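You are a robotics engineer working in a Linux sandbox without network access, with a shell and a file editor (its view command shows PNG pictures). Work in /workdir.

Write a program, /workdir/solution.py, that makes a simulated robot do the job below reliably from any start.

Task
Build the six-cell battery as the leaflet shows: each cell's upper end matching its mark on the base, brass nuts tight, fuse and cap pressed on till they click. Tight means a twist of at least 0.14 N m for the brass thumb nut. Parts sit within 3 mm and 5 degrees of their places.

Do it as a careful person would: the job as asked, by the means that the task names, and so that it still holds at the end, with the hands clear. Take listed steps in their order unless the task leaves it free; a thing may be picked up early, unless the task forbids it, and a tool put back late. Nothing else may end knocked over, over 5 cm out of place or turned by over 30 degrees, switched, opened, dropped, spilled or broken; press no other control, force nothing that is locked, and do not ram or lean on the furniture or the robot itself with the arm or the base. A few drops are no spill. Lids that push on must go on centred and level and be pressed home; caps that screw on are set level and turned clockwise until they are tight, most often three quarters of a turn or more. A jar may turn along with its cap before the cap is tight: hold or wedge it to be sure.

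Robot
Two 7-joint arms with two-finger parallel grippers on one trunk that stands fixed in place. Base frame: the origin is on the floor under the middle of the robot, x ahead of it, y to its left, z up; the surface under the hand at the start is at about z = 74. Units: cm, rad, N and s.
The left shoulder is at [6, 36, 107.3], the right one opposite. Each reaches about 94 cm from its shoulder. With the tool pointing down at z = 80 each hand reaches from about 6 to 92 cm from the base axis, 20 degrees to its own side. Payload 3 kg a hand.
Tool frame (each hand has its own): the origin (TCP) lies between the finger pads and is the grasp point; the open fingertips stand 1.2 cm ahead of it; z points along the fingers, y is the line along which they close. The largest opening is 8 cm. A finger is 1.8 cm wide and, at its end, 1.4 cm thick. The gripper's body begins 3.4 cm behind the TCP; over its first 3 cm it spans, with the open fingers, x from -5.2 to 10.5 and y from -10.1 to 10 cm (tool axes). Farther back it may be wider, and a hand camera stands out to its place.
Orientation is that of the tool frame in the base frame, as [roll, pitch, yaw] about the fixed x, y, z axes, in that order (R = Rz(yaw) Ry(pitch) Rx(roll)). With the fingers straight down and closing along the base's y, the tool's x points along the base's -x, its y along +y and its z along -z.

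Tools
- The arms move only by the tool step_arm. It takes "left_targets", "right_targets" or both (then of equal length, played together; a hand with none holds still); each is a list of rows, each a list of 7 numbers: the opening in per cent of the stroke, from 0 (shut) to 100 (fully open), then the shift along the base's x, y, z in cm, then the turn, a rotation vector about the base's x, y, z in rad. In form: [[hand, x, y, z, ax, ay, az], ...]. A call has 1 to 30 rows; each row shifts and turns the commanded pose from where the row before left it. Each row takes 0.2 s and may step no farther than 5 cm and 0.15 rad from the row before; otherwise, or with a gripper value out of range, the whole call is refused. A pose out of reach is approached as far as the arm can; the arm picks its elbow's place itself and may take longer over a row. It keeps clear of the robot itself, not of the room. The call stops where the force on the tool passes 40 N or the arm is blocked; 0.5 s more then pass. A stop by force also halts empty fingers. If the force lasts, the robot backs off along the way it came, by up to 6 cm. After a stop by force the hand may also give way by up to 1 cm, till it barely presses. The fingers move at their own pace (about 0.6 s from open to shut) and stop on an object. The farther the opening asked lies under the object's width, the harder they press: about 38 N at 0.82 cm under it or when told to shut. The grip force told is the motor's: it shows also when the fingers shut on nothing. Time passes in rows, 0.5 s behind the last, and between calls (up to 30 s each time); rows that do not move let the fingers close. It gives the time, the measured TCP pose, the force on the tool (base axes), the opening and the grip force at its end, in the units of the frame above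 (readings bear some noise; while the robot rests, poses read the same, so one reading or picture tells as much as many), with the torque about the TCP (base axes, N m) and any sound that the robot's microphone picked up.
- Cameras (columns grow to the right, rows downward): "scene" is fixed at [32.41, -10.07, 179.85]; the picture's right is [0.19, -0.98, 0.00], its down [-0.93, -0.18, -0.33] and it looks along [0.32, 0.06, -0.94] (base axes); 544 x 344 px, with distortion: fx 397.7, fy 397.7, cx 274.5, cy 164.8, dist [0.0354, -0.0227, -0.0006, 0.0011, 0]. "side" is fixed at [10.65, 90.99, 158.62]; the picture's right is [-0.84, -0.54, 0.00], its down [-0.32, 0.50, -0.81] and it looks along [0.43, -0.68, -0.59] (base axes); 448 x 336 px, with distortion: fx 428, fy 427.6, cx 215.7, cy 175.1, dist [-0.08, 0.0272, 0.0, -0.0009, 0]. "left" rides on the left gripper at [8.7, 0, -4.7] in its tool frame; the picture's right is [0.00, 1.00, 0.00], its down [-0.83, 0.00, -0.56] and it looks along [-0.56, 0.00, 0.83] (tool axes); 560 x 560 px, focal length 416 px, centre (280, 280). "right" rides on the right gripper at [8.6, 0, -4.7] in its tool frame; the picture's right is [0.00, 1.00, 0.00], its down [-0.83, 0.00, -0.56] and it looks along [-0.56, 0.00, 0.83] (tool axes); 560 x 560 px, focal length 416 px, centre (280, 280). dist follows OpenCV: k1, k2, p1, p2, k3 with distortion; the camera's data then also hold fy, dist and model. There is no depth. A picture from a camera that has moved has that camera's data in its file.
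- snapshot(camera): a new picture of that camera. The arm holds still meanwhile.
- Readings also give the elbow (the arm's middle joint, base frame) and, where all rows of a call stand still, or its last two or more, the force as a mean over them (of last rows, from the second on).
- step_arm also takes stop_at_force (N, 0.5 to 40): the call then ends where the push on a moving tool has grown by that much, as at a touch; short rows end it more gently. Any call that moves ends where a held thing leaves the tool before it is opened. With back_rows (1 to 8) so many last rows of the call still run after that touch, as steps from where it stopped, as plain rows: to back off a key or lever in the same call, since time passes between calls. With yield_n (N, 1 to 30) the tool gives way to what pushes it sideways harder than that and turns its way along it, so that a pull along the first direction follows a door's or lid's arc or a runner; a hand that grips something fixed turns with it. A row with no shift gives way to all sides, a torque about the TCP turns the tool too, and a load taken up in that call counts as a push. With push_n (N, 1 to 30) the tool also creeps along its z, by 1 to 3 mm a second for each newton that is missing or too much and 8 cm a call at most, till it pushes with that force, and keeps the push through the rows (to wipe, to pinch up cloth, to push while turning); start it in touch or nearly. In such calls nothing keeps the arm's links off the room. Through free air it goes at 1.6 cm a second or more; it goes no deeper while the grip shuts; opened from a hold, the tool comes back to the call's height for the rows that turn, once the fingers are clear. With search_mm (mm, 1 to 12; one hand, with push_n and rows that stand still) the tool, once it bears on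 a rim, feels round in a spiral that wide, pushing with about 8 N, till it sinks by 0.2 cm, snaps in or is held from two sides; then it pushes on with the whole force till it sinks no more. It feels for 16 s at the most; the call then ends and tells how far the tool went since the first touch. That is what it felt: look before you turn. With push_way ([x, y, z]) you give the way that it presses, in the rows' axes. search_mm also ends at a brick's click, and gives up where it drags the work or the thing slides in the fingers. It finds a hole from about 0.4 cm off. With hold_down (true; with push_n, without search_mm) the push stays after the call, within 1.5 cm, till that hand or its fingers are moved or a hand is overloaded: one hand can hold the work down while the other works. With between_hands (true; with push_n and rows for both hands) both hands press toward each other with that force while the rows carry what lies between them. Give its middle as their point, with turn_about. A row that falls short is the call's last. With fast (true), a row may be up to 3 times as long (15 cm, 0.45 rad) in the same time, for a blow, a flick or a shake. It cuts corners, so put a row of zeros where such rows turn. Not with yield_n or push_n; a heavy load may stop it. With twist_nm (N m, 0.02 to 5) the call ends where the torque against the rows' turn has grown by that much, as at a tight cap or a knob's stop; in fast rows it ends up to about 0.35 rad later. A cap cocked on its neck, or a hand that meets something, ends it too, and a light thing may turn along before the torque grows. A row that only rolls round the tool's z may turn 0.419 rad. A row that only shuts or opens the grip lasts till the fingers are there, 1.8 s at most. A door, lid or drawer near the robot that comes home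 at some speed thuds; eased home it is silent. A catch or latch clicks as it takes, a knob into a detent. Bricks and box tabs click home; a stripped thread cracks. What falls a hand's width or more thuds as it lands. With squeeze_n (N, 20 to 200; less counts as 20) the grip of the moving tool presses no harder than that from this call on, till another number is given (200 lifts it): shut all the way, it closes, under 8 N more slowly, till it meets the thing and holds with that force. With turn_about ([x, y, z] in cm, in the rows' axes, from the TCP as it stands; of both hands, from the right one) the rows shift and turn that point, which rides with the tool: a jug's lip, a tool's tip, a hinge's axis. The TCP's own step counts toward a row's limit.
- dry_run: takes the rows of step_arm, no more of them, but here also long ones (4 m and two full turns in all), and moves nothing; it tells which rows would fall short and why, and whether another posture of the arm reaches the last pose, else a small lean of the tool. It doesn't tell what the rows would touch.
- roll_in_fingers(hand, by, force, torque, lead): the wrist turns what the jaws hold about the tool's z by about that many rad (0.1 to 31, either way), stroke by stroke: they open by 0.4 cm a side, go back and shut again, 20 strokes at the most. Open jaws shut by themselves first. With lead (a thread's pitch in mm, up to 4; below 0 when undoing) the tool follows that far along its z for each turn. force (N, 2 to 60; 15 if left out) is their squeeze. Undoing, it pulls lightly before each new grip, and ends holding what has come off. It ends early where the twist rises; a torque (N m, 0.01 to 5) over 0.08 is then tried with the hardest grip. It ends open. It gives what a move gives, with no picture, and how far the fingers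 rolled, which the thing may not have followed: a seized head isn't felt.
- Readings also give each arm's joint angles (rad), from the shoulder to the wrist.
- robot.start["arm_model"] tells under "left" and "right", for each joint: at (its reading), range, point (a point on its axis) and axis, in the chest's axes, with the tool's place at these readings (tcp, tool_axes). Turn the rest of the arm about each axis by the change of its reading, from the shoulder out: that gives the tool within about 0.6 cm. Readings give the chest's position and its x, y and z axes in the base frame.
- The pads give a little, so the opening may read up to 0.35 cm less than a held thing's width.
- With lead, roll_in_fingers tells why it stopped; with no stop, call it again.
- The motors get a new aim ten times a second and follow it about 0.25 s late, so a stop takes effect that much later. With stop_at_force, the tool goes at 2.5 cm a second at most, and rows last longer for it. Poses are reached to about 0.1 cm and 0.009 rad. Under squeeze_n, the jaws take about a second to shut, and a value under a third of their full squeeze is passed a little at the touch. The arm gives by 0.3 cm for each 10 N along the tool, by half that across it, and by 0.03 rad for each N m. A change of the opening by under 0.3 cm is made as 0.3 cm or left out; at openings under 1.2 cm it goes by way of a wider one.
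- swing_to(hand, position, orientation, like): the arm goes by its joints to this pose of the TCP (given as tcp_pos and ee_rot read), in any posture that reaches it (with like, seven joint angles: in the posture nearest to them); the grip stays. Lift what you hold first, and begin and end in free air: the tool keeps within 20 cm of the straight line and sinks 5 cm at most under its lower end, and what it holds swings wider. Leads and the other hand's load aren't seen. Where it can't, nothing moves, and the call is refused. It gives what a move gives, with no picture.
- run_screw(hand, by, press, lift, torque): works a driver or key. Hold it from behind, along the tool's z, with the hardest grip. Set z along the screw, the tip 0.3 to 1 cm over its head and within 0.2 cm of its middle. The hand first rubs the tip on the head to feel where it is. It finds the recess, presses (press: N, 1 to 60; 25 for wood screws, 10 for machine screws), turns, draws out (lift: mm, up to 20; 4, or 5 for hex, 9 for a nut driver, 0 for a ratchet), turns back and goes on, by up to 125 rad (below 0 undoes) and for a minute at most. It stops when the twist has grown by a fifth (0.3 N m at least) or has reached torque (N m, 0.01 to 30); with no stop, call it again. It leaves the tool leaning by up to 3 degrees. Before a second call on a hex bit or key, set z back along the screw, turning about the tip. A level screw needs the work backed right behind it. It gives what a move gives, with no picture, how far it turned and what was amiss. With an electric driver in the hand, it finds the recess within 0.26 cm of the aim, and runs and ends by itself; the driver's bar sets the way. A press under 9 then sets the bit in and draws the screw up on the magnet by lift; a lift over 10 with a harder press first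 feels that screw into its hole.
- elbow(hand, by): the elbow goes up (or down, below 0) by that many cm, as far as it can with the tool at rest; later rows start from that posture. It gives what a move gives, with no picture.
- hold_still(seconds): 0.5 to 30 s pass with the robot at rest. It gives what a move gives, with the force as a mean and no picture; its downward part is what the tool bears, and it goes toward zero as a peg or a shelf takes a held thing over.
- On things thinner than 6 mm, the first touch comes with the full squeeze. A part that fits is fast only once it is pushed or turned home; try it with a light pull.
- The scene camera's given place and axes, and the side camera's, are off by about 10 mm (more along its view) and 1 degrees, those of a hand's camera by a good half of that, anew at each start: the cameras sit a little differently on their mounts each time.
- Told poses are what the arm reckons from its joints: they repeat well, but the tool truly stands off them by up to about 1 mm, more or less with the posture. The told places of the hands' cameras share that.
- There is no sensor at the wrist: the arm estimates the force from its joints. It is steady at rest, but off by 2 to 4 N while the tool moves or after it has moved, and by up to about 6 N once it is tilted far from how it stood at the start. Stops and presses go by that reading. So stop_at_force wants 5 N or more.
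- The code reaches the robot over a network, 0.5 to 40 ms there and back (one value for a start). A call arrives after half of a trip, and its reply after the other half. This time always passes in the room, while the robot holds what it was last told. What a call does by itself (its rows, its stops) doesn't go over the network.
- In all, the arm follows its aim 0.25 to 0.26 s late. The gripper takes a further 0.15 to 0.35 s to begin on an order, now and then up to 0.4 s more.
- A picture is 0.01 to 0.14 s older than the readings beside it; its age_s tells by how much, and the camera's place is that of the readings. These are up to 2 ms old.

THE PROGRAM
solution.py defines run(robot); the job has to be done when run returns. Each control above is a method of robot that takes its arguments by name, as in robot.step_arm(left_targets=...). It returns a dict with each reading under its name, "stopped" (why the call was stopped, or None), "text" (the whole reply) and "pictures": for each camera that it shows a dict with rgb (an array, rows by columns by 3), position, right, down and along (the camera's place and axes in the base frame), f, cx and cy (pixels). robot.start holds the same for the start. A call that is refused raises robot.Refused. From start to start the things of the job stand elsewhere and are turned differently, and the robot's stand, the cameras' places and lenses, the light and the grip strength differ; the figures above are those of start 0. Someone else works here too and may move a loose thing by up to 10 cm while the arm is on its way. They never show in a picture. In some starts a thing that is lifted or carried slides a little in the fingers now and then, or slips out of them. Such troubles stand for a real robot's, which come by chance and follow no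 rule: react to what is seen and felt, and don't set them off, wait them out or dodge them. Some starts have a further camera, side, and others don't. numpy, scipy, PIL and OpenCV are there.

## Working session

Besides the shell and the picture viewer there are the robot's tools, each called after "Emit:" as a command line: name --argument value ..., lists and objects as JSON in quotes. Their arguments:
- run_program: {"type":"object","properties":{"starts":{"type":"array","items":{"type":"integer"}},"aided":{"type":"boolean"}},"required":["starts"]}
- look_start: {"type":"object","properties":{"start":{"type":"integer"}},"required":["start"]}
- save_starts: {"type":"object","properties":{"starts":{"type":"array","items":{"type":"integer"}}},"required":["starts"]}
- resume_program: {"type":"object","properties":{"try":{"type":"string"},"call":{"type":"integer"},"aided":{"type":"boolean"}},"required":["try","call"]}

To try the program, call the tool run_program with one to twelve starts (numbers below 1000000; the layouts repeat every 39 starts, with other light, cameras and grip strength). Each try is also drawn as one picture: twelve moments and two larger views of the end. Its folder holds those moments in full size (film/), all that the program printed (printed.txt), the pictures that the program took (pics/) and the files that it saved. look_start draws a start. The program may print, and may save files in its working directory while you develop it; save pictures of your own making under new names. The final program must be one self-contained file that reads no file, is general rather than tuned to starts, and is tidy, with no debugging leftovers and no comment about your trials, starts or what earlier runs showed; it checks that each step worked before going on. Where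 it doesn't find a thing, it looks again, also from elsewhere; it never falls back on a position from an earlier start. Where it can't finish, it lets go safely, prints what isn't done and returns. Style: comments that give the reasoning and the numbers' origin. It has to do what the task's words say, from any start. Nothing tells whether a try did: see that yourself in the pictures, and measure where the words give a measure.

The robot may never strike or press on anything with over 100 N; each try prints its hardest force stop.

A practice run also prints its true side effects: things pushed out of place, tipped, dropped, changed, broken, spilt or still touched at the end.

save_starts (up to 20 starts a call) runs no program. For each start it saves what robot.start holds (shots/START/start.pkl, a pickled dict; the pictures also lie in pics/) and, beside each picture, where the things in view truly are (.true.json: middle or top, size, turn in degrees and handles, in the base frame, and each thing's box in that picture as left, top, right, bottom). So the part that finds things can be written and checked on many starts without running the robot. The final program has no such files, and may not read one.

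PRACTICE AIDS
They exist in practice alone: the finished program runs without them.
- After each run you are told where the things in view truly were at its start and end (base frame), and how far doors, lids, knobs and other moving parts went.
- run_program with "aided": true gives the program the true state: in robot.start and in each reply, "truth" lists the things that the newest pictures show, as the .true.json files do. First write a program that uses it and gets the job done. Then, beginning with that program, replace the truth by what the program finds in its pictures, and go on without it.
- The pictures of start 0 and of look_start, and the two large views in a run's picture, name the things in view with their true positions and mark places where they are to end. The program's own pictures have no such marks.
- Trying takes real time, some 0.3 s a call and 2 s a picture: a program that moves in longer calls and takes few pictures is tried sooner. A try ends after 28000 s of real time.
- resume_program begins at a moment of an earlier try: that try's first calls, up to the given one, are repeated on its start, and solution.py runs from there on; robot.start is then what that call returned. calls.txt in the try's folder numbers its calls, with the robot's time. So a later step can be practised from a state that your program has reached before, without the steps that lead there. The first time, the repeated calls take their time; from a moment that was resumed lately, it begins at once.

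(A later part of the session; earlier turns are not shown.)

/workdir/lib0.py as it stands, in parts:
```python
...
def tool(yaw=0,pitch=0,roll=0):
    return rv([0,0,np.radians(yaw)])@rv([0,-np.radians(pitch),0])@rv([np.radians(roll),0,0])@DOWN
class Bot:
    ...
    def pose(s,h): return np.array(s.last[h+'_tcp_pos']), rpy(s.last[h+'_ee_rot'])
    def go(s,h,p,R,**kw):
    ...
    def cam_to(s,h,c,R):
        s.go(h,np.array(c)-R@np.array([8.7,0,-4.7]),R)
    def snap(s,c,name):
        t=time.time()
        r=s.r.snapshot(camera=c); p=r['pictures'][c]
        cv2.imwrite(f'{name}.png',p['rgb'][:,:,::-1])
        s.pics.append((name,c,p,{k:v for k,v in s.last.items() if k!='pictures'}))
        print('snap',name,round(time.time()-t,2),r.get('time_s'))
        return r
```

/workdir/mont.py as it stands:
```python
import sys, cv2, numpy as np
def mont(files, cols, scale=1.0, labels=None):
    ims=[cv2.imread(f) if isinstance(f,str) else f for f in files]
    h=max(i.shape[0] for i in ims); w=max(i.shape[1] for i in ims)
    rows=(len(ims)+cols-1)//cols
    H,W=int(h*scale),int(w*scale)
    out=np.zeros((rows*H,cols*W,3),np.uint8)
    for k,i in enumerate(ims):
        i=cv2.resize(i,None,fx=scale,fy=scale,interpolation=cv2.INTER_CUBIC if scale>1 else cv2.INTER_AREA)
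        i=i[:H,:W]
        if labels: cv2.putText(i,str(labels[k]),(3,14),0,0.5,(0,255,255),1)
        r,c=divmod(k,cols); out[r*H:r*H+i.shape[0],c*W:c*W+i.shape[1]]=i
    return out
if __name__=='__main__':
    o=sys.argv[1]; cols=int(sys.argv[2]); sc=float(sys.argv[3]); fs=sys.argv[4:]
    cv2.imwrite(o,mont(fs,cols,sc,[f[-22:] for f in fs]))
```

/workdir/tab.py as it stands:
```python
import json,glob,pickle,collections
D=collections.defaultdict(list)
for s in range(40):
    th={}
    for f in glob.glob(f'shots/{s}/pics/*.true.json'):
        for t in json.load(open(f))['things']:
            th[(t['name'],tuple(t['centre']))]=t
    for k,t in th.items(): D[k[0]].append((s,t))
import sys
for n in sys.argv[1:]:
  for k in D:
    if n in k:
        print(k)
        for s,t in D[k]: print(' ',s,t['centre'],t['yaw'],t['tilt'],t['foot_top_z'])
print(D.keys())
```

View /workdir/tmp/a.png

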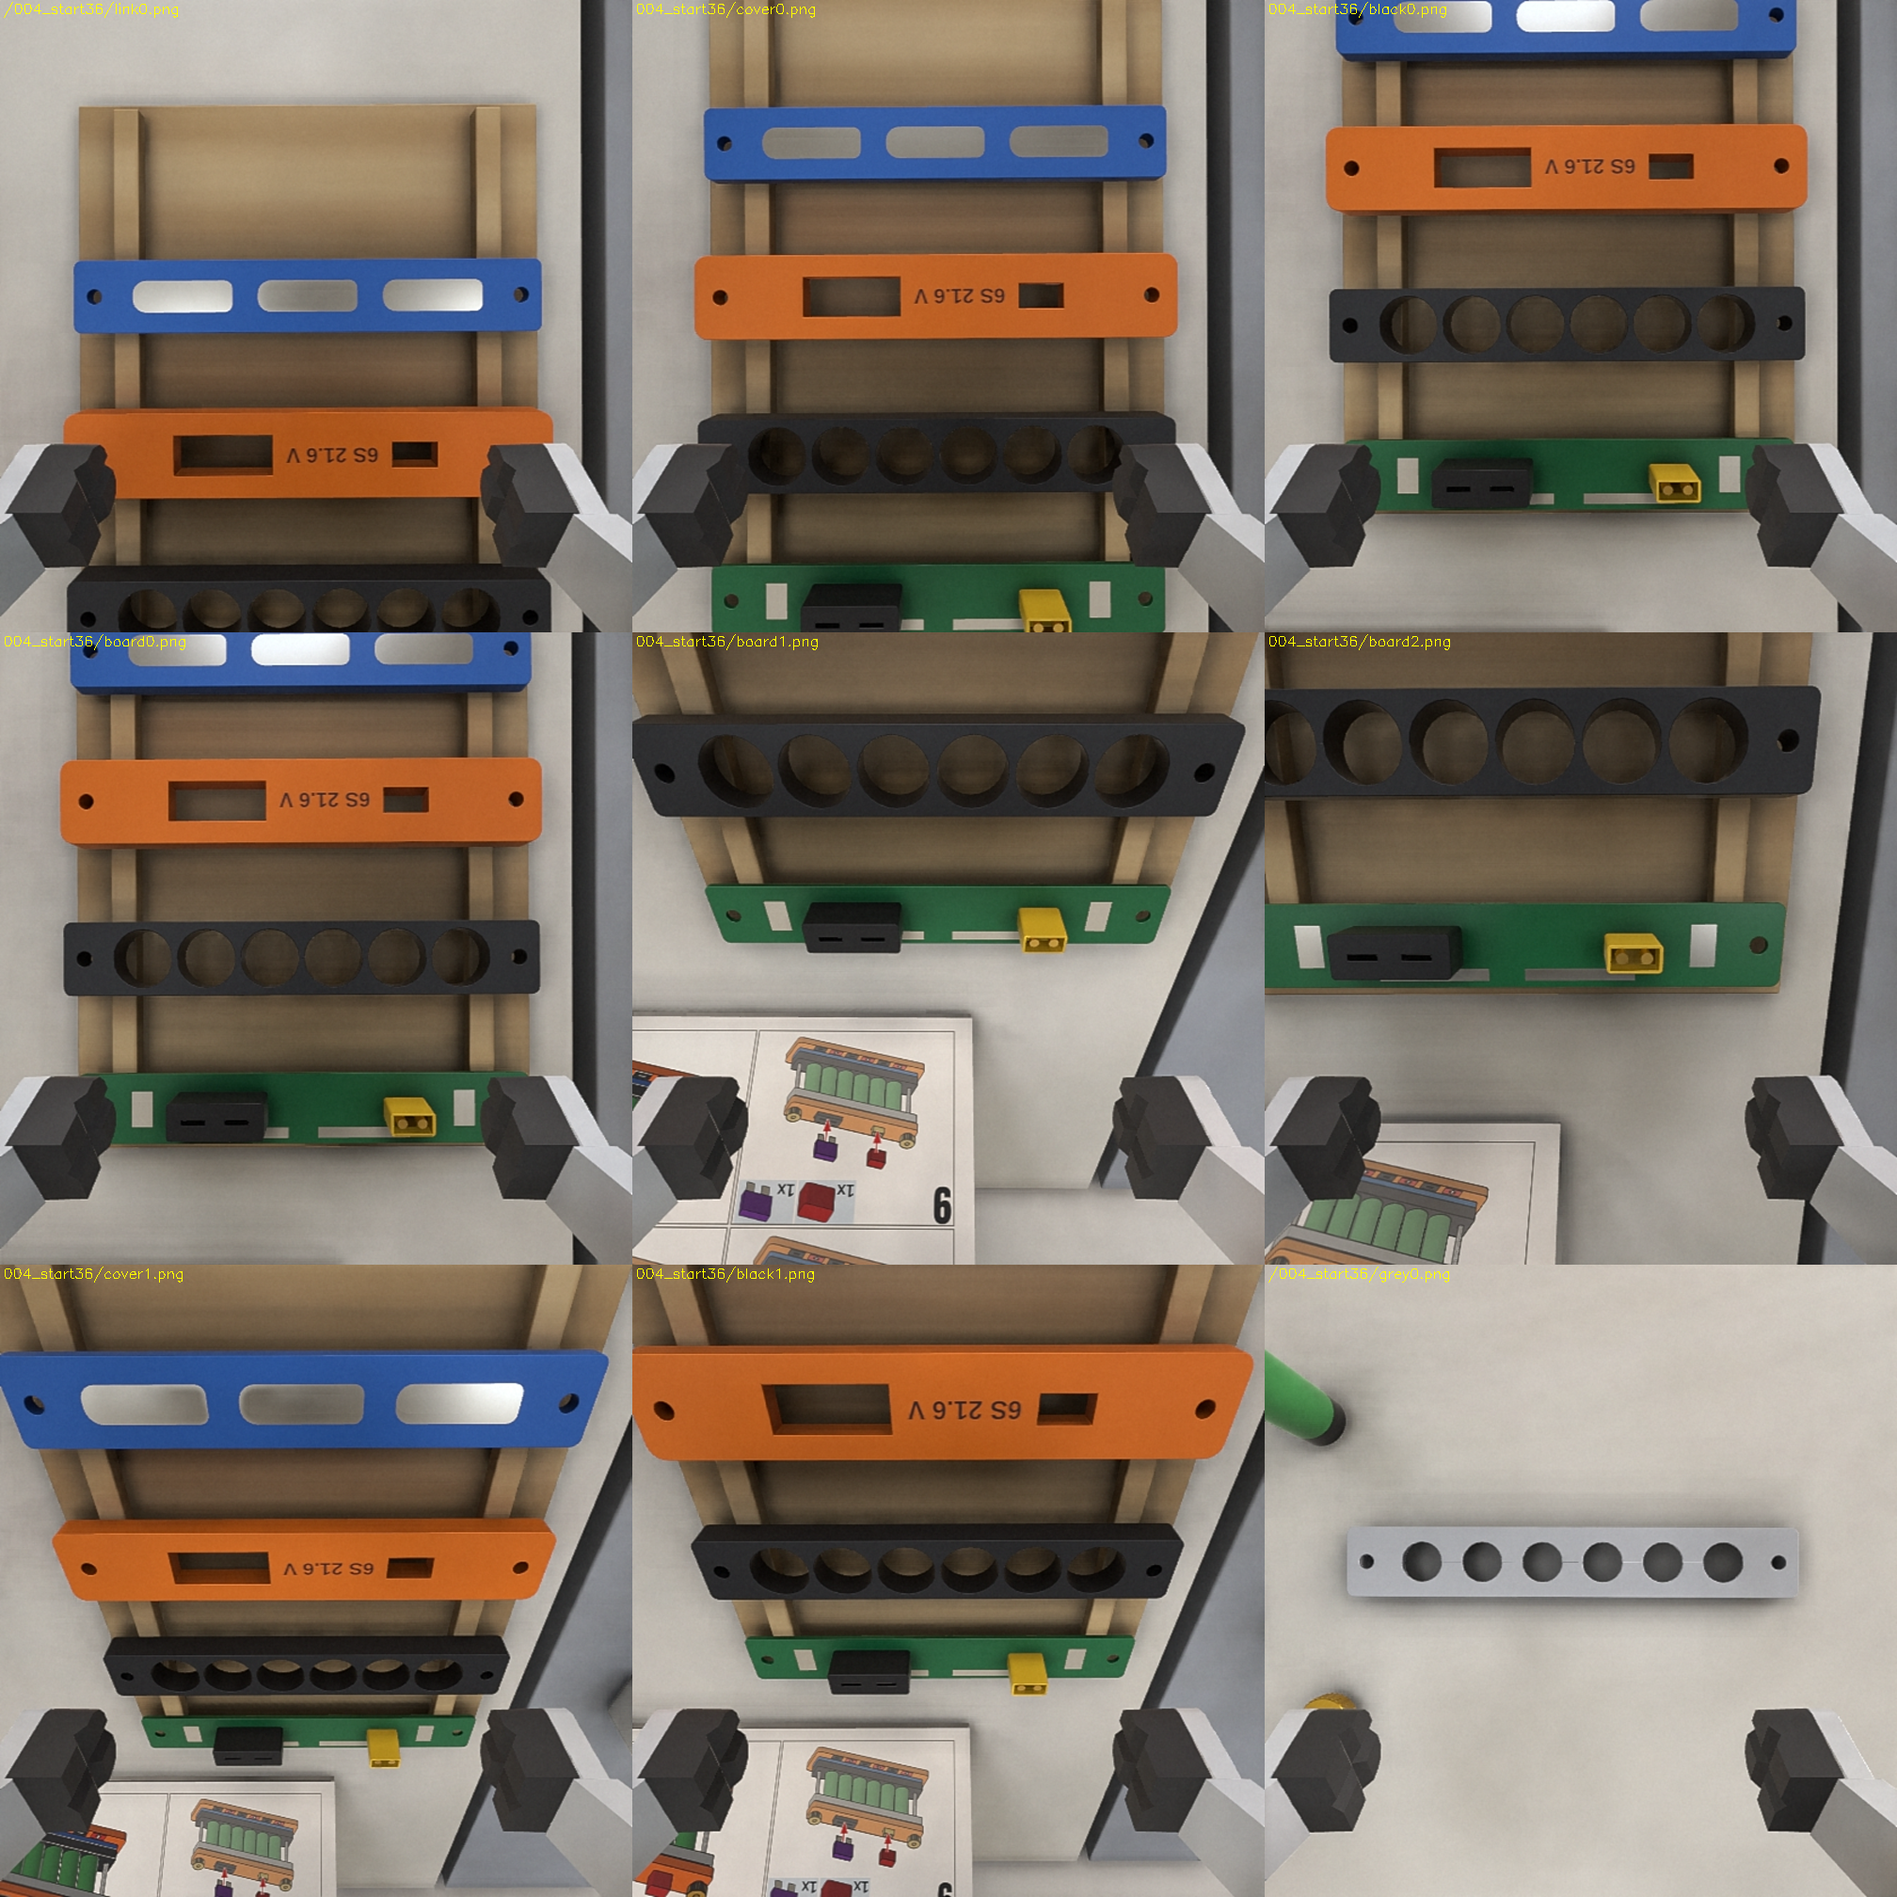

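View /workdir/tmp/b.png

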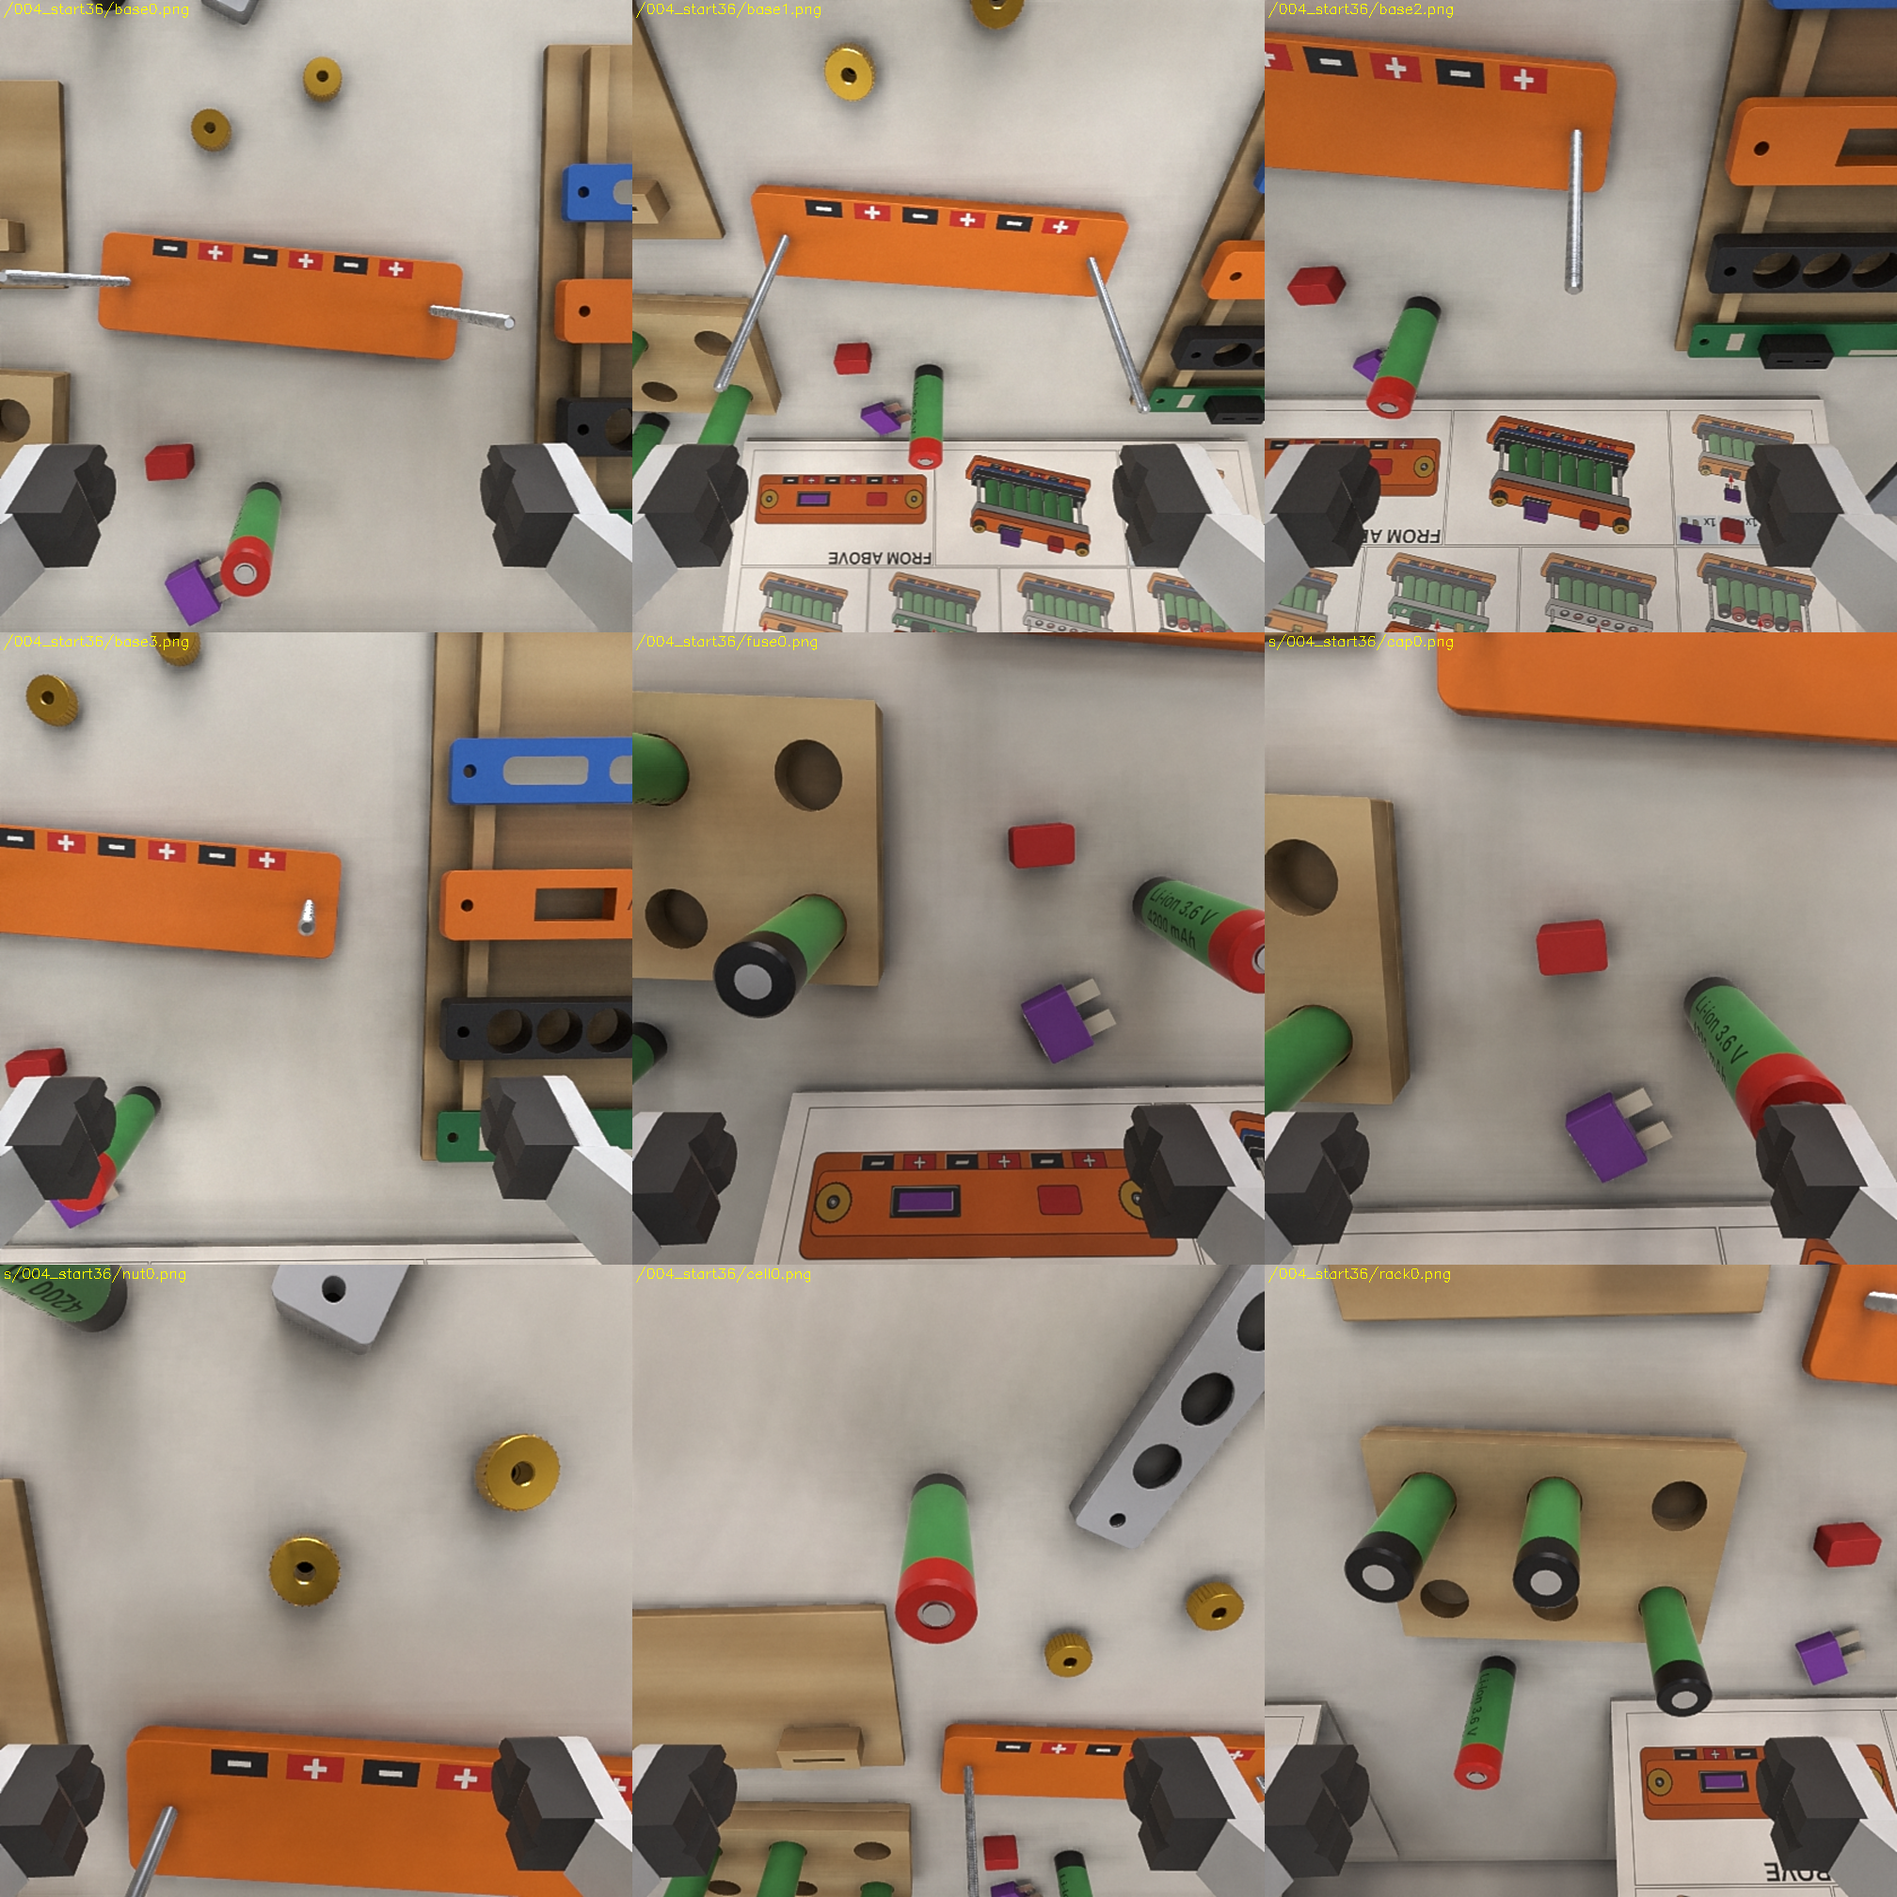

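View /workdir/tmp/c.png

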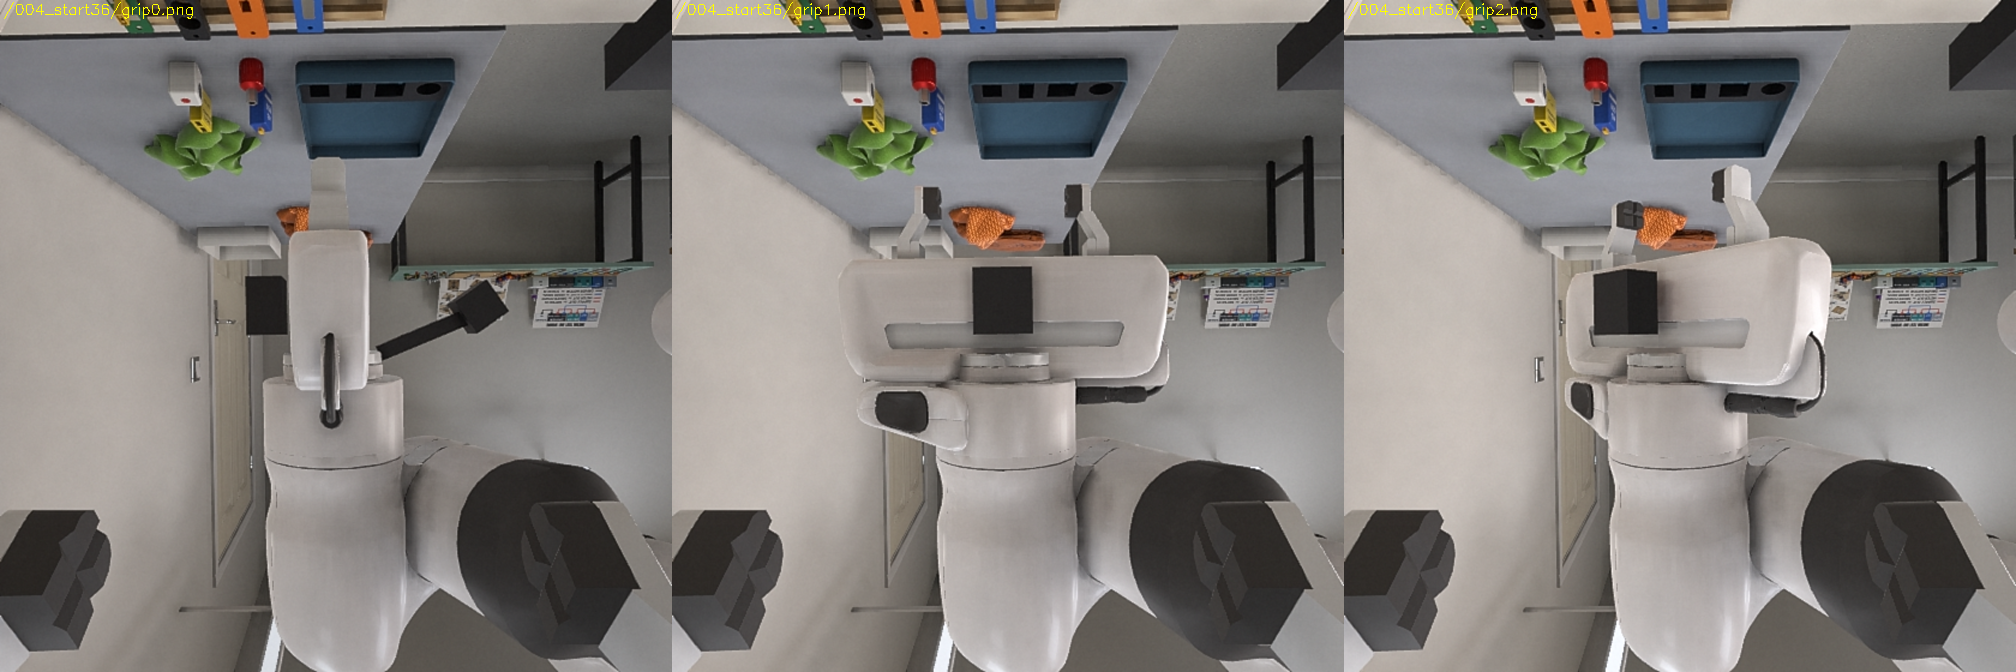

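```bash
cd /workdir
cat lib0.py > solution.py; cat >> solution.py <<'E'
def run(robot):
    b=Bot(robot)
    import builtins
    def st(h,row,n=1,**kw):
        b.last=robot.step_arm(**{h+'_targets':[[float(x) for x in row]]*n},**kw); l=b.last
        print(row,n,l['time_s'],l[h+'_tcp_pos'],l[h+'_ee_rot'],l[h+'_ft_force'],l[h+'_wrist_torque'],l[h+'_width'],l[h+'_gripper_force'],l['stopped'])
    b.go('right',[50,-40,105],tool())
    b.go('left',[60,0,95],tool())
    for i in range(3): st('left',[100,0,0,0,0,0,0])
    for i in range(8): st('left',[100,0.02,0,0,0,0,0])
    for i in range(8): st('left',[100,-0.02,0,0,0,0,0])
    for i in range(6): st('left',[100,0,0.05,0,0,0,0])
    for i in range(6): st('left',[100,0,0,0,0,0,0.002])
    for i in range(6): st('left',[100,0,0,0,0,0,-0.002])
    for i in range(6): st('left',[100,0,0,-0.5,0,0,0])
    st('left',[100,0,0,0,0,0,0],5)
    st('left',[100,0,0,0.2,0,0,0],15)
    st('left',[100,0,0,0,0,0,0],5)
    for h in ('left','right'):
        k=0
        for yaw,pitch,d in [(0,0,28),(0,-25,28),(0,20,24),(-60,0,28),(-120,0,28),(-180,0,28),(60,0,28),(0,0,40),(-90,-20,28),(80,-20,28)]:
            if h=='right': yaw=-yaw
            R=tool(yaw,pitch); ax=R@np.array([-0.56,0,0.83]); ax/=np.linalg.norm(ax)
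            c=np.array([62.4,-1.3,75])-d*ax
            p=c-R@np.array([8.7,0,-4.7])
            if p[2]<91: c=c-ax*(91-p[2])/(-ax[2])
            if abs(yaw)==60 and k>4: b.go(h,b.pose(h)[0]+[0,0,2],tool(-90 if h=='left' else 90)); b.go(h,b.pose(h)[0],tool(0))
            b.cam_to(h,c,R); st(h,[100,0,0,0,0,0,0]); b.snap(h,f'cal_{h}{k}'); k+=1
        b.go(h,[50,40 if h=='left' else -40,105],tool())
    pickle.dump(b.pics,open('pics.pkl','wb'))
    # grip the left post, closing along the base
    b.go('left',[63.1,6.87,92],tool(-5))
    st('left',[40,0,0,0,0,0,0],3); b.open['left']=40
    b.go('left',[63.1,6.87,83],tool(-5))
    st('left',[0,0,0,0,0,0,0],6); b.open['left']=0
    st('left',[0,0,0,0.5,0,0,0],6)
    st('left',[0,0,0,0,0,0,0],6)
    b.cam_to('right',[45,-20,92],tool(45,40)); b.snap('right','lifted')
    b.go('left',[62,8,86],tool(-45)); b.snap('right','lifted2')
    st('left',[0,0,0,-0.5,0,0,0],7,stop_at_force=6)
    st('left',[40,0,0,0,0,0,0],3); b.open['left']=40
    b.go('left',[62,8,95],tool(-45))
    print('.'*3000)
E
```

```text
(no output)
```

Emit:
run_program --starts '[36]'

```text
start 36: the program ran to its end; ended at 144 s after 127 calls; force stops 0; side effects: none; picture: runs/005_start36/film.png
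truly, at the start (base frame, cm): battery base middle [62.4, -1.3, 79.4], turned -95.0 degrees; link strip middle [57.1, 22.3, 75.7], turned -90.0 degrees; black cell holder middle [69.1, 22.4, 76.0], turned -90.0 degrees; grey cell holder middle [39.3, -0.4, 74.6], turned 153.0 degrees; contact board middle [75.1, 22.4, 76.4], turned -90.0 degrees; battery cover middle [63.1, 22.4, 75.9], turned -90.0 degrees; lithium cell middle [46.2, -10.5, 77.5], turned 89.0 degrees; lithium cell middle [68.6, -20.6, 78.1], turned -93.0 degrees; lithium cell middle [79.9, -24.5, 77.5], turned -46.0 degrees; lithium cell middle [74.1, -15.7, 78.1], turned -93.0 degrees; lithium cell middle [73.9, -2.3, 77.5], turned -17.0 degrees; lithium cell middle [68.4, -25.8, 78.1], turned -93.0 degrees; brass thumb nut middle [53.7, -4.9, 74.6], turned 130.0 degrees; brass thumb nut middle [51.0, 0.9, 74.6], turned -24.0 degrees; purple fuse middle [78.8, -5.7, 74.4], turned 29.0 degrees; red socket cap middle [71.4, -7.3, 74.8], turned 94.0 degrees
truly, at the end (base frame, cm): battery base middle [56.6, 2.4, 80.1], turned -134.0 degrees; link strip middle [57.1, 22.3, 75.7], turned -90.0 degrees; black cell holder middle [69.1, 22.4, 76.0], turned -90.0 degrees; grey cell holder middle [39.3, -0.4, 74.6], turned 153.0 degrees; contact board middle [75.1, 22.4, 76.4], turned -90.0 degrees; battery cover middle [63.1, 22.4, 75.9], turned -90.0 degrees; lithium cell middle [46.2, -10.5, 77.5], turned 89.0 degrees; lithium cell middle [68.6, -20.6, 78.1], turned -93.0 degrees; lithium cell middle [79.9, -24.5, 77.5], turned -46.0 degrees; lithium cell middle [74.1, -15.7, 78.1], turned -93.0 degrees; lithium cell middle [73.9, -2.3, 77.5], turned -17.0 degrees; lithium cell middle [68.4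, -25.8, 78.1], turned -93.0 degrees; brass thumb nut middle [53.7, -4.9, 74.6], turned 130.0 degrees; brass thumb nut middle [50.8, 0.7, 74.6], turned -23.0 degrees; purple fuse middle [78.8, -5.7, 74.4], turned 29.0 degrees; red socket cap middle [71.4, -7.3, 74.8], turned 94.0 degrees
...............................................................................................................................................................................................................................................................................................................................................................................................................................................................................................................................................................................................................................................................................................................................................................................................................................................................................................................................................................................................................................................................................................................................................................................................................................................................................................................................................................................................................................................................................................................................................................................................................................................................................................................................................................................................................................................................................................................................................................................................................................................................................................................................................................................................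....................................................................................................................................................................................................................................................................................................................................................................................................
```

```bash
cd /workdir; d=runs/005_start36; sed -n '1,52p' $d/printed.txt | cut -c1-170 | sed 's/, /,/g'; tail -n 14 $d/printed.txt | head -13 | cut -c1-190| sed 's/, /,/g'; python3 mont.py tmp/a.png 2 1 $d/lifted.png $d/lifted2.png
```

```text
go right [ 50 -40 105] [49.97,-40.0,105.0] None [] 0.41 1.4 [-0.012,-0.297,-0.077,2.45,-0.023,0.984,-0.075]
go left [60  0 95] [59.99,0.0,94.99] None [] 0.54 3.3 [0.396,0.438,0.215,1.796,-0.115,0.92,0.663]
[100,0,0,0,0,0,0] 1 4.0 [59.98,-0.04,95.01] [-3.14,0.0,-3.141] [0.9,0.4,0.6] [-0.03,0.22,-0.09] 7.99 0.2 None
[100,0,0,0,0,0,0] 1 4.7 [59.98,-0.03,95.0] [-3.14,0.0,-3.141] [0.9,0.5,0.7] [-0.04,0.22,-0.08] 7.99 0.1 None
[100,0,0,0,0,0,0] 1 5.5 [59.98,-0.03,95.01] [-3.14,0.0,-3.141] [0.9,0.5,0.6] [-0.04,0.22,-0.11] 7.99 0.0 None
[100,0.02,0,0,0,0,0] 1 6.2 [59.98,-0.03,95.01] [-3.14,0.0,-3.141] [0.9,0.5,0.6] [-0.05,0.22,-0.1] 7.99 0.1 None
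[100,0.02,0,0,0,0,0] 1 6.9 [59.98,-0.03,95.01] [-3.14,0.0,-3.141] [0.9,0.4,0.6] [-0.04,0.22,-0.1] 7.99 0.0 None
[100,0.02,0,0,0,0,0] 1 7.6 [60.07,-0.03,94.97] [-3.141,0.0,-3.141] [0.7,0.0,0.7] [0.0,0.16,-0.11] 7.99 0.1 None
[100,0.02,0,0,0,0,0] 1 8.4 [60.08,-0.04,94.99] [-3.14,0.0,-3.141] [0.7,0.0,0.6] [0.0,0.16,-0.1] 7.99 0.0 None
[100,0.02,0,0,0,0,0] 1 9.1 [60.08,-0.04,94.99] [-3.14,0.0,-3.141] [0.6,0.0,0.6] [0.0,0.15,-0.1] 7.99 0.2 None
[100,0.02,0,0,0,0,0] 1 9.8 [60.08,-0.04,94.99] [-3.14,0.0,-3.141] [0.7,0.0,0.7] [0.0,0.15,-0.12] 7.99 0.1 None
[100,0.02,0,0,0,0,0] 1 10.5 [60.08,-0.04,94.98] [-3.14,0.0,-3.141] [0.6,0.0,0.6] [0.0,0.15,-0.1] 7.99 0.1 None
[100,0.02,0,0,0,0,0] 1 11.3 [60.08,-0.04,94.99] [-3.14,0.0,-3.141] [0.6,-0.1,0.5] [0.0,0.15,-0.11] 7.99 0.1 None
[100,-0.02,0,0,0,0,0] 1 12.0 [60.08,-0.04,94.99] [-3.14,0.0,-3.141] [0.7,-0.1,0.6] [0.02,0.14,-0.1] 7.99 0.1 None
[100,-0.02,0,0,0,0,0] 1 12.7 [60.08,-0.04,94.99] [-3.14,0.0,-3.141] [0.6,-0.1,0.6] [0.01,0.15,-0.12] 7.99 0.1 None
[100,-0.02,0,0,0,0,0] 1 13.4 [60.08,-0.04,94.99] [-3.14,0.0,-3.141] [0.7,-0.1,0.6] [0.02,0.16,-0.11] 7.99 0.1 None
[100,-0.02,0,0,0,0,0] 1 14.2 [60.08,-0.04,94.99] [-3.14,0.0,-3.141] [0.6,-0.1,0.6] [0.02,0.15,-0.11] 7.99 0.0 None
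[100,-0.02,0,0,0,0,0] 1 14.9 [60.08,-0.04,94.99] [-3.14,0.0,-3.141] [0.6,-0.1,0.6] [0.02,0.15,-0.1] 7.99 0.1 None
[100,-0.02,0,0,0,0,0] 1 15.6 [60.08,-0.04,94.99] [-3.14,0.0,-3.141] [0.6,-0.1,0.6] [0.02,0.15,-0.1] 7.99 0.1 None
[100,-0.02,0,0,0,0,0] 1 16.3 [59.97,-0.04,94.99] [-3.14,0.0,-3.141] [1.3,0.6,1.1] [0.02,0.15,-0.14] 7.99 0.1 None
[100,-0.02,0,0,0,0,0] 1 17.1 [59.98,-0.04,94.97] [-3.14,0.0,-3.141] [1.2,0.6,1.1] [0.02,0.15,-0.14] 7.99 0.1 None
[100,0,0.05,0,0,0,0] 1 17.8 [59.97,0.06,95.0] [-3.14,0.0,-3.141] [1.7,-0.2,1.2] [0.11,0.14,-0.12] 7.99 0.2 None
[100,0,0.05,0,0,0,0] 1 18.5 [59.97,0.06,95.01] [-3.14,0.0,-3.141] [1.8,-0.2,1.3] [0.11,0.15,-0.13] 7.99 0.0 None
[100,0,0.05,0,0,0,0] 1 19.2 [59.99,0.19,95.01] [-3.14,0.0,-3.141] [1.5,-0.7,1.4] [0.14,0.13,-0.14] 7.99 0.1 None
[100,0,0.05,0,0,0,0] 1 20.0 [59.99,0.19,95.02] [-3.14,0.0,-3.141] [1.4,-0.6,1.4] [0.12,0.12,-0.13] 7.99 0.1 None
[100,0,0.05,0,0,0,0] 1 20.7 [60.0,0.29,95.0] [-3.14,0.0,-3.141] [1.2,-0.9,1.1] [0.14,0.08,-0.12] 7.99 0.2 None
[100,0,0.05,0,0,0,0] 1 21.4 [60.0,0.29,95.01] [-3.14,0.0,-3.141] [1.1,-1.0,1.1] [0.16,0.08,-0.12] 7.99 0.0 None
[100,0,0,0,0,0,0.002] 1 22.1 [59.99,0.29,95.0] [-3.14,0.0,-3.141] [1.1,-0.9,1.0] [0.14,0.08,-0.12] 7.99 0.1 None
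[100,0,0,0,0,0,0.002] 1 22.9 [59.99,0.29,95.01] [-3.14,0.0,-3.141] [1.3,-1.1,1.1] [0.15,0.1,-0.13] 7.99 0.0 None
[100,0,0,0,0,0,0.002] 1 23.6 [59.99,0.29,95.0] [-3.14,0.0,-3.141] [1.2,-0.9,1.1] [0.14,0.09,-0.14] 7.99 0.1 None
[100,0,0,0,0,0,0.002] 1 24.3 [59.99,0.29,95.01] [-3.14,0.0,-3.133] [1.2,-0.9,1.4] [0.15,0.1,-0.14] 7.99 0.0 None
[100,0,0,0,0,0,0.002] 1 25.0 [60.0,0.29,95.01] [-3.14,0.0,-3.133] [1.1,-0.8,1.4] [0.16,0.08,-0.14] 7.99 0.2 None
[100,0,0,0,0,0,0.002] 1 25.8 [59.99,0.29,95.0] [-3.14,0.0,-3.133] [1.1,-0.8,1.5] [0.14,0.07,-0.15] 7.99 0.0 None
[100,0,0,0,0,0,-0.002] 1 26.5 [59.99,0.29,95.01] [-3.14,0.0,-3.133] [1.1,-0.8,1.4] [0.14,0.09,-0.14] 7.99 0.1 None
[100,0,0,0,0,0,-0.002] 1 27.2 [59.99,0.29,95.01] [-3.14,0.0,-3.133] [1.1,-0.9,1.4] [0.17,0.08,-0.14] 7.99 0.0 None
[100,0,0,0,0,0,-0.002] 1 27.9 [59.99,0.29,95.01] [-3.14,0.0,-3.133] [1.1,-0.9,1.4] [0.15,0.08,-0.15] 7.99 0.0 None
[100,0,0,0,0,0,-0.002] 1 28.7 [59.99,0.29,95.0] [-3.14,0.0,-3.133] [1.1,-0.8,1.3] [0.16,0.08,-0.14] 7.99 0.1 None
[100,0,0,0,0,0,-0.002] 1 29.4 [59.99,0.28,95.01] [-3.14,0.0,-3.141] [1.4,-0.7,1.1] [0.18,0.08,-0.17] 7.99 0.0 None
[100,0,0,0,0,0,-0.002] 1 30.1 [59.99,0.28,95.0] [-3.14,0.0,-3.141] [1.4,-0.7,1.2] [0.19,0.08,-0.18] 7.99 0.0 None
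[100,0,0,-0.5,0,0,0] 1 30.8 [60.0,0.26,94.47] [-3.14,0.0,-3.141] [0.2,-0.2,1.6] [0.05,0.01,-0.11] 7.99 0.0 None
[100,0,0,-0.5,0,0,0] 1 31.6 [59.97,0.28,93.99] [3.141,0.0,-3.141] [0.0,-0.4,1.9] [0.07,-0.01,-0.11] 7.99 0.0 None
[100,0,0,-0.5,0,0,0] 1 32.3 [59.98,0.27,93.51] [-3.14,0.0,-3.141] [0.2,0.2,1.9] [0.01,0.01,-0.07] 7.99 0.0 None
[100,0,0,-0.5,0,0,0] 1 33.0 [60.01,0.27,93.05] [-3.14,0.0,-3.141] [-0.7,-0.6,3.0] [0.08,-0.15,-0.17] 7.99 0.0 None
[100,0,0,-0.5,0,0,0] 1 33.7 [59.99,0.29,92.46] [3.141,0.0,-3.141] [0.0,-0.6,2.3] [0.11,0.0,-0.22] 7.99 0.1 None
[100,0,0,-0.5,0,0,0] 1 34.5 [59.94,0.26,92.01] [-3.14,0.0,-3.141] [-0.5,-1.2,2.0] [0.22,-0.03,-0.21] 7.99 0.1 None
[100,0,0,0,0,0,0] 5 36.0 [59.97,0.29,91.98] [-3.14,0.0,-3.141] [-0.4,-1.0,1.8] [0.19,-0.04,-0.24] 7.99 0.0 None
[100,0,0,0.2,0,0,0] 15 39.5 [59.97,0.25,95.0] [-3.14,0.0,-3.141] [0.9,-0.6,-0.6] [0.09,0.15,-0.3] 7.99 0.1 None
[100,0,0,0,0,0,0] 5 41.0 [59.96,0.26,94.98] [-3.14,0.0,-3.141] [0.9,-0.6,-0.6] [0.08,0.15,-0.3] 7.99 0.0 None
go left [55.44 -1.3  93.51] [55.41,-1.28,93.54] None [] 0.37 42.1 [0.429,0.377,0.232,1.937,-0.113,0.84,0.721]
[100,0,0,0,0,0,0] 1 42.8 [55.42,-1.28,93.55] [-3.14,0.0,-3.141] [1.5,1.8,1.6] [-0.2,0.11,-0.05] 7.99 0.1 None
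snap cal_left0 0.44 None
go left [63.91 -1.3  94.72] [63.93,-1.3,94.67] None [] 0.43 44.4 [0.365,0.871,0.248,1.054,0.037,1.607,0.555]
go left [63.1   6.87 92.  ] [63.05,6.92,92.18] None [] 0.74 125.5 [0.559,0.449,-0.096,1.85,0.056,0.846,0.349]
[40,0,0,0,0,0,0] 3 127.9 [63.02,6.84,92.08] [3.141,-0.002,3.056] [0.3,0.7,-0.4] [-0.08,0.15,-0.23] 3.19 0.0 None
go left [63.1   6.87 83.  ] [63.18,6.85,82.94] None [] 0.45 129.2 [0.569,0.614,-0.103,1.852,0.094,0.682,0.325]
[0,0,0,0,0,0,0] 6 131.5 [63.16,6.85,82.95] [3.141,-0.002,3.056] [0.3,-0.9,0.8] [0.14,0.18,-0.2] 0.43 29.2 None
[0,0,0,0.5,0,0,0] 6 133.2 [63.18,6.85,86.0] [-3.14,-0.002,3.054] [1.0,0.6,-1.2] [0.15,0.21,-0.13] 0.43 29.0 None
[0,0,0,0,0,0,0] 6 135.0 [63.18,6.85,85.98] [-3.14,-0.002,3.054] [0.8,0.6,-1.1] [0.14,0.19,-0.14] 0.43 29.4 None
go right [ 51.85 -13.15  93.99] [51.91,-13.22,94.02] None [] 0.87 137.5 [1.578,0.093,-1.016,2.464,1.862,0.206,-1.988]
snap lifted 0.57 None
go left [62  8 86] [62.06,8.12,86.04] None [] 0.48 139.0 [0.436,0.513,0.026,1.929,-0.014,0.698,-0.312]
snap lifted2 0.39 None
[0,0,0,-0.5,0,0,0] 7 140.9 [62.04,8.1,83.9] [-3.136,0.002,2.36] [0.2,0.2,1.8] [-0.04,0.25,-0.11] 0.43 29.1 stopped in row 6 (left hand): the force on the tool changed by as muc
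[40,0,0,0,0,0,0] 3 142.4 [62.03,8.09,83.9] [3.14,-0.002,2.36] [0.5,0.2,1.9] [0.04,0.18,-0.14] 3.22 0.0 None
go left [62  8 95] [62.0,8.01,94.97] None [] 0.35 143.6 [0.429,0.363,0.037,1.902,-0.019,0.873,-0.314]
```

View /workdir/tmp/a.png

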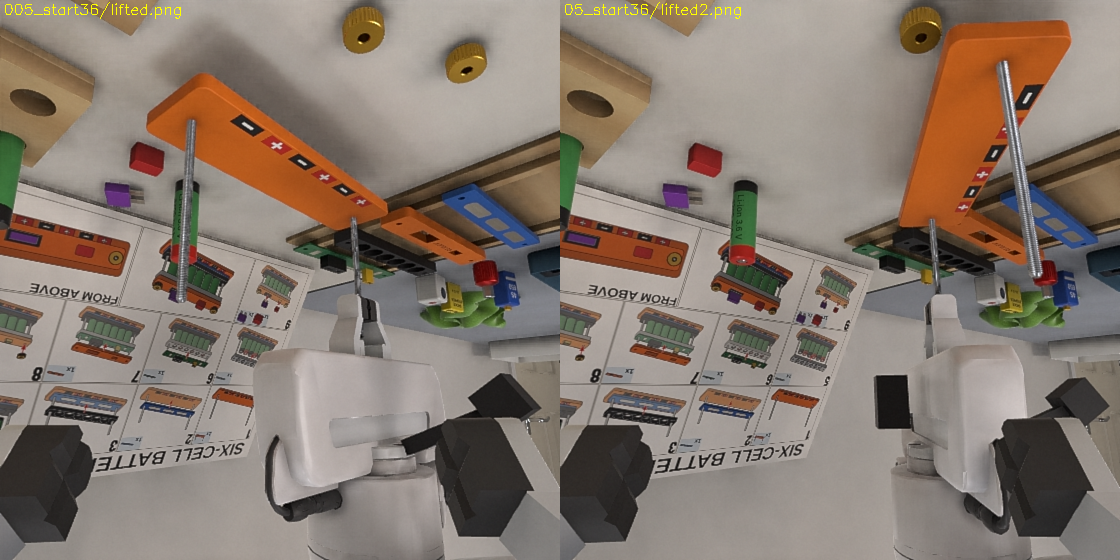

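```bash
cd /workdir
cat lib0.py > solution.py; cat >> solution.py <<'E'
def run(robot):
    import sys
    sys.stdout=open('log.txt','w',buffering=1)
    b=Bot(robot)
    def st(h,rows,show=True,**kw):
        b.last=robot.step_arm(**{h+'_targets':[[float(x) for x in row] for row in rows]},**kw); l=b.last
        if show: print(l[h+'_tcp_pos'],l[h+'_ee_rot'],l[h+'_ft_force'],l[h+'_wrist_torque'])
    b.go('left',[60,0,95],tool())
    Z=[100,0,0,0,0,0,0]
    for i in range(12):
        st('left',[[100,-0.5,-0.5,0,0,0,-0.04],Z,[100,0.52,0.51,0,0,0,0.041],Z,Z,Z])
    print('one row')
    for i in range(8):
        st('left',[[100,0.13,0.23,0,0,0,0.012],Z,Z,Z])
    print('descent')
    for i in range(10):
        st('left',[[100,0,0,-0.1,0,0,0]]*3)
    print('descent2')
    for i in range(6):
        st('left',[[100,0,0,-0.23,0,0,0],Z,Z])
E
```

```text
(no output)
```

Emit:
run_program --starts '[36]' --aided true

```text
start 36: the program ran to its end; ended at 51 s after 37 calls; force stops 0; side effects: none; picture: runs/006_start36/film.png
truly, at the start (base frame, cm): battery base middle [62.4, -1.3, 79.4], turned -95.0 degrees; link strip middle [57.1, 22.3, 75.7], turned -90.0 degrees; black cell holder middle [69.1, 22.4, 76.0], turned -90.0 degrees; grey cell holder middle [39.3, -0.4, 74.6], turned 153.0 degrees; contact board middle [75.1, 22.4, 76.4], turned -90.0 degrees; battery cover middle [63.1, 22.4, 75.9], turned -90.0 degrees; lithium cell middle [46.2, -10.5, 77.5], turned 89.0 degrees; lithium cell middle [68.6, -20.6, 78.1], turned -93.0 degrees; lithium cell middle [79.9, -24.5, 77.5], turned -46.0 degrees; lithium cell middle [74.1, -15.7, 78.1], turned -93.0 degrees; lithium cell middle [73.9, -2.3, 77.5], turned -17.0 degrees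; lithium cell middle [68.4, -25.8, 78.1], turned -93.0 degrees; brass thumb nut middle [53.7, -4.9, 74.6], turned 130.0 degrees; brass thumb nut middle [51.0, 0.9, 74.6], turned -24.0 degrees; purple fuse middle [78.8, -5.7, 74.4], turned 29.0 degrees; red socket cap middle [71.4, -7.3, 74.8], turned 94.0 degrees
truly, at the end (base frame, cm): battery base middle [62.4, -1.3, 79.4], turned -95.0 degrees; link strip middle [57.1, 22.3, 75.7], turned -90.0 degrees; black cell holder middle [69.1, 22.4, 76.0], turned -90.0 degrees; grey cell holder middle [39.3, -0.4, 74.6], turned 153.0 degrees; contact board middle [75.1, 22.4, 76.4], turned -90.0 degrees; battery cover middle [63.1, 22.4, 75.9], turned -90.0 degrees; lithium cell middle [46.2, -10.5, 77.5], turned 89.0 degrees; lithium cell middle [68.6, -20.6, 78.1], turned -93.0 degrees; lithium cell middle [79.9, -24.5, 77.5], turned -46.0 degrees; lithium cell middle [74.1, -15.7, 78.1], turned -93.0 degrees; lithium cell middle [73.9, -2.3, 77.5], turned -17.0 degrees; lithium cell middle [68.4, -25.8, 78.1], turned -93.0 degrees; brass thumb nut middle [53.7, -4.9, 74.6], turned 130.0 degrees; brass thumb nut middle [51.0, 0.9, 74.6], turned -24.0 degrees; purple fuse middle [78.8, -5.7, 74.4], turned 29.0 degrees; red socket cap middle [71.4, -7.3, 74.8], turned 94.0 degrees
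```

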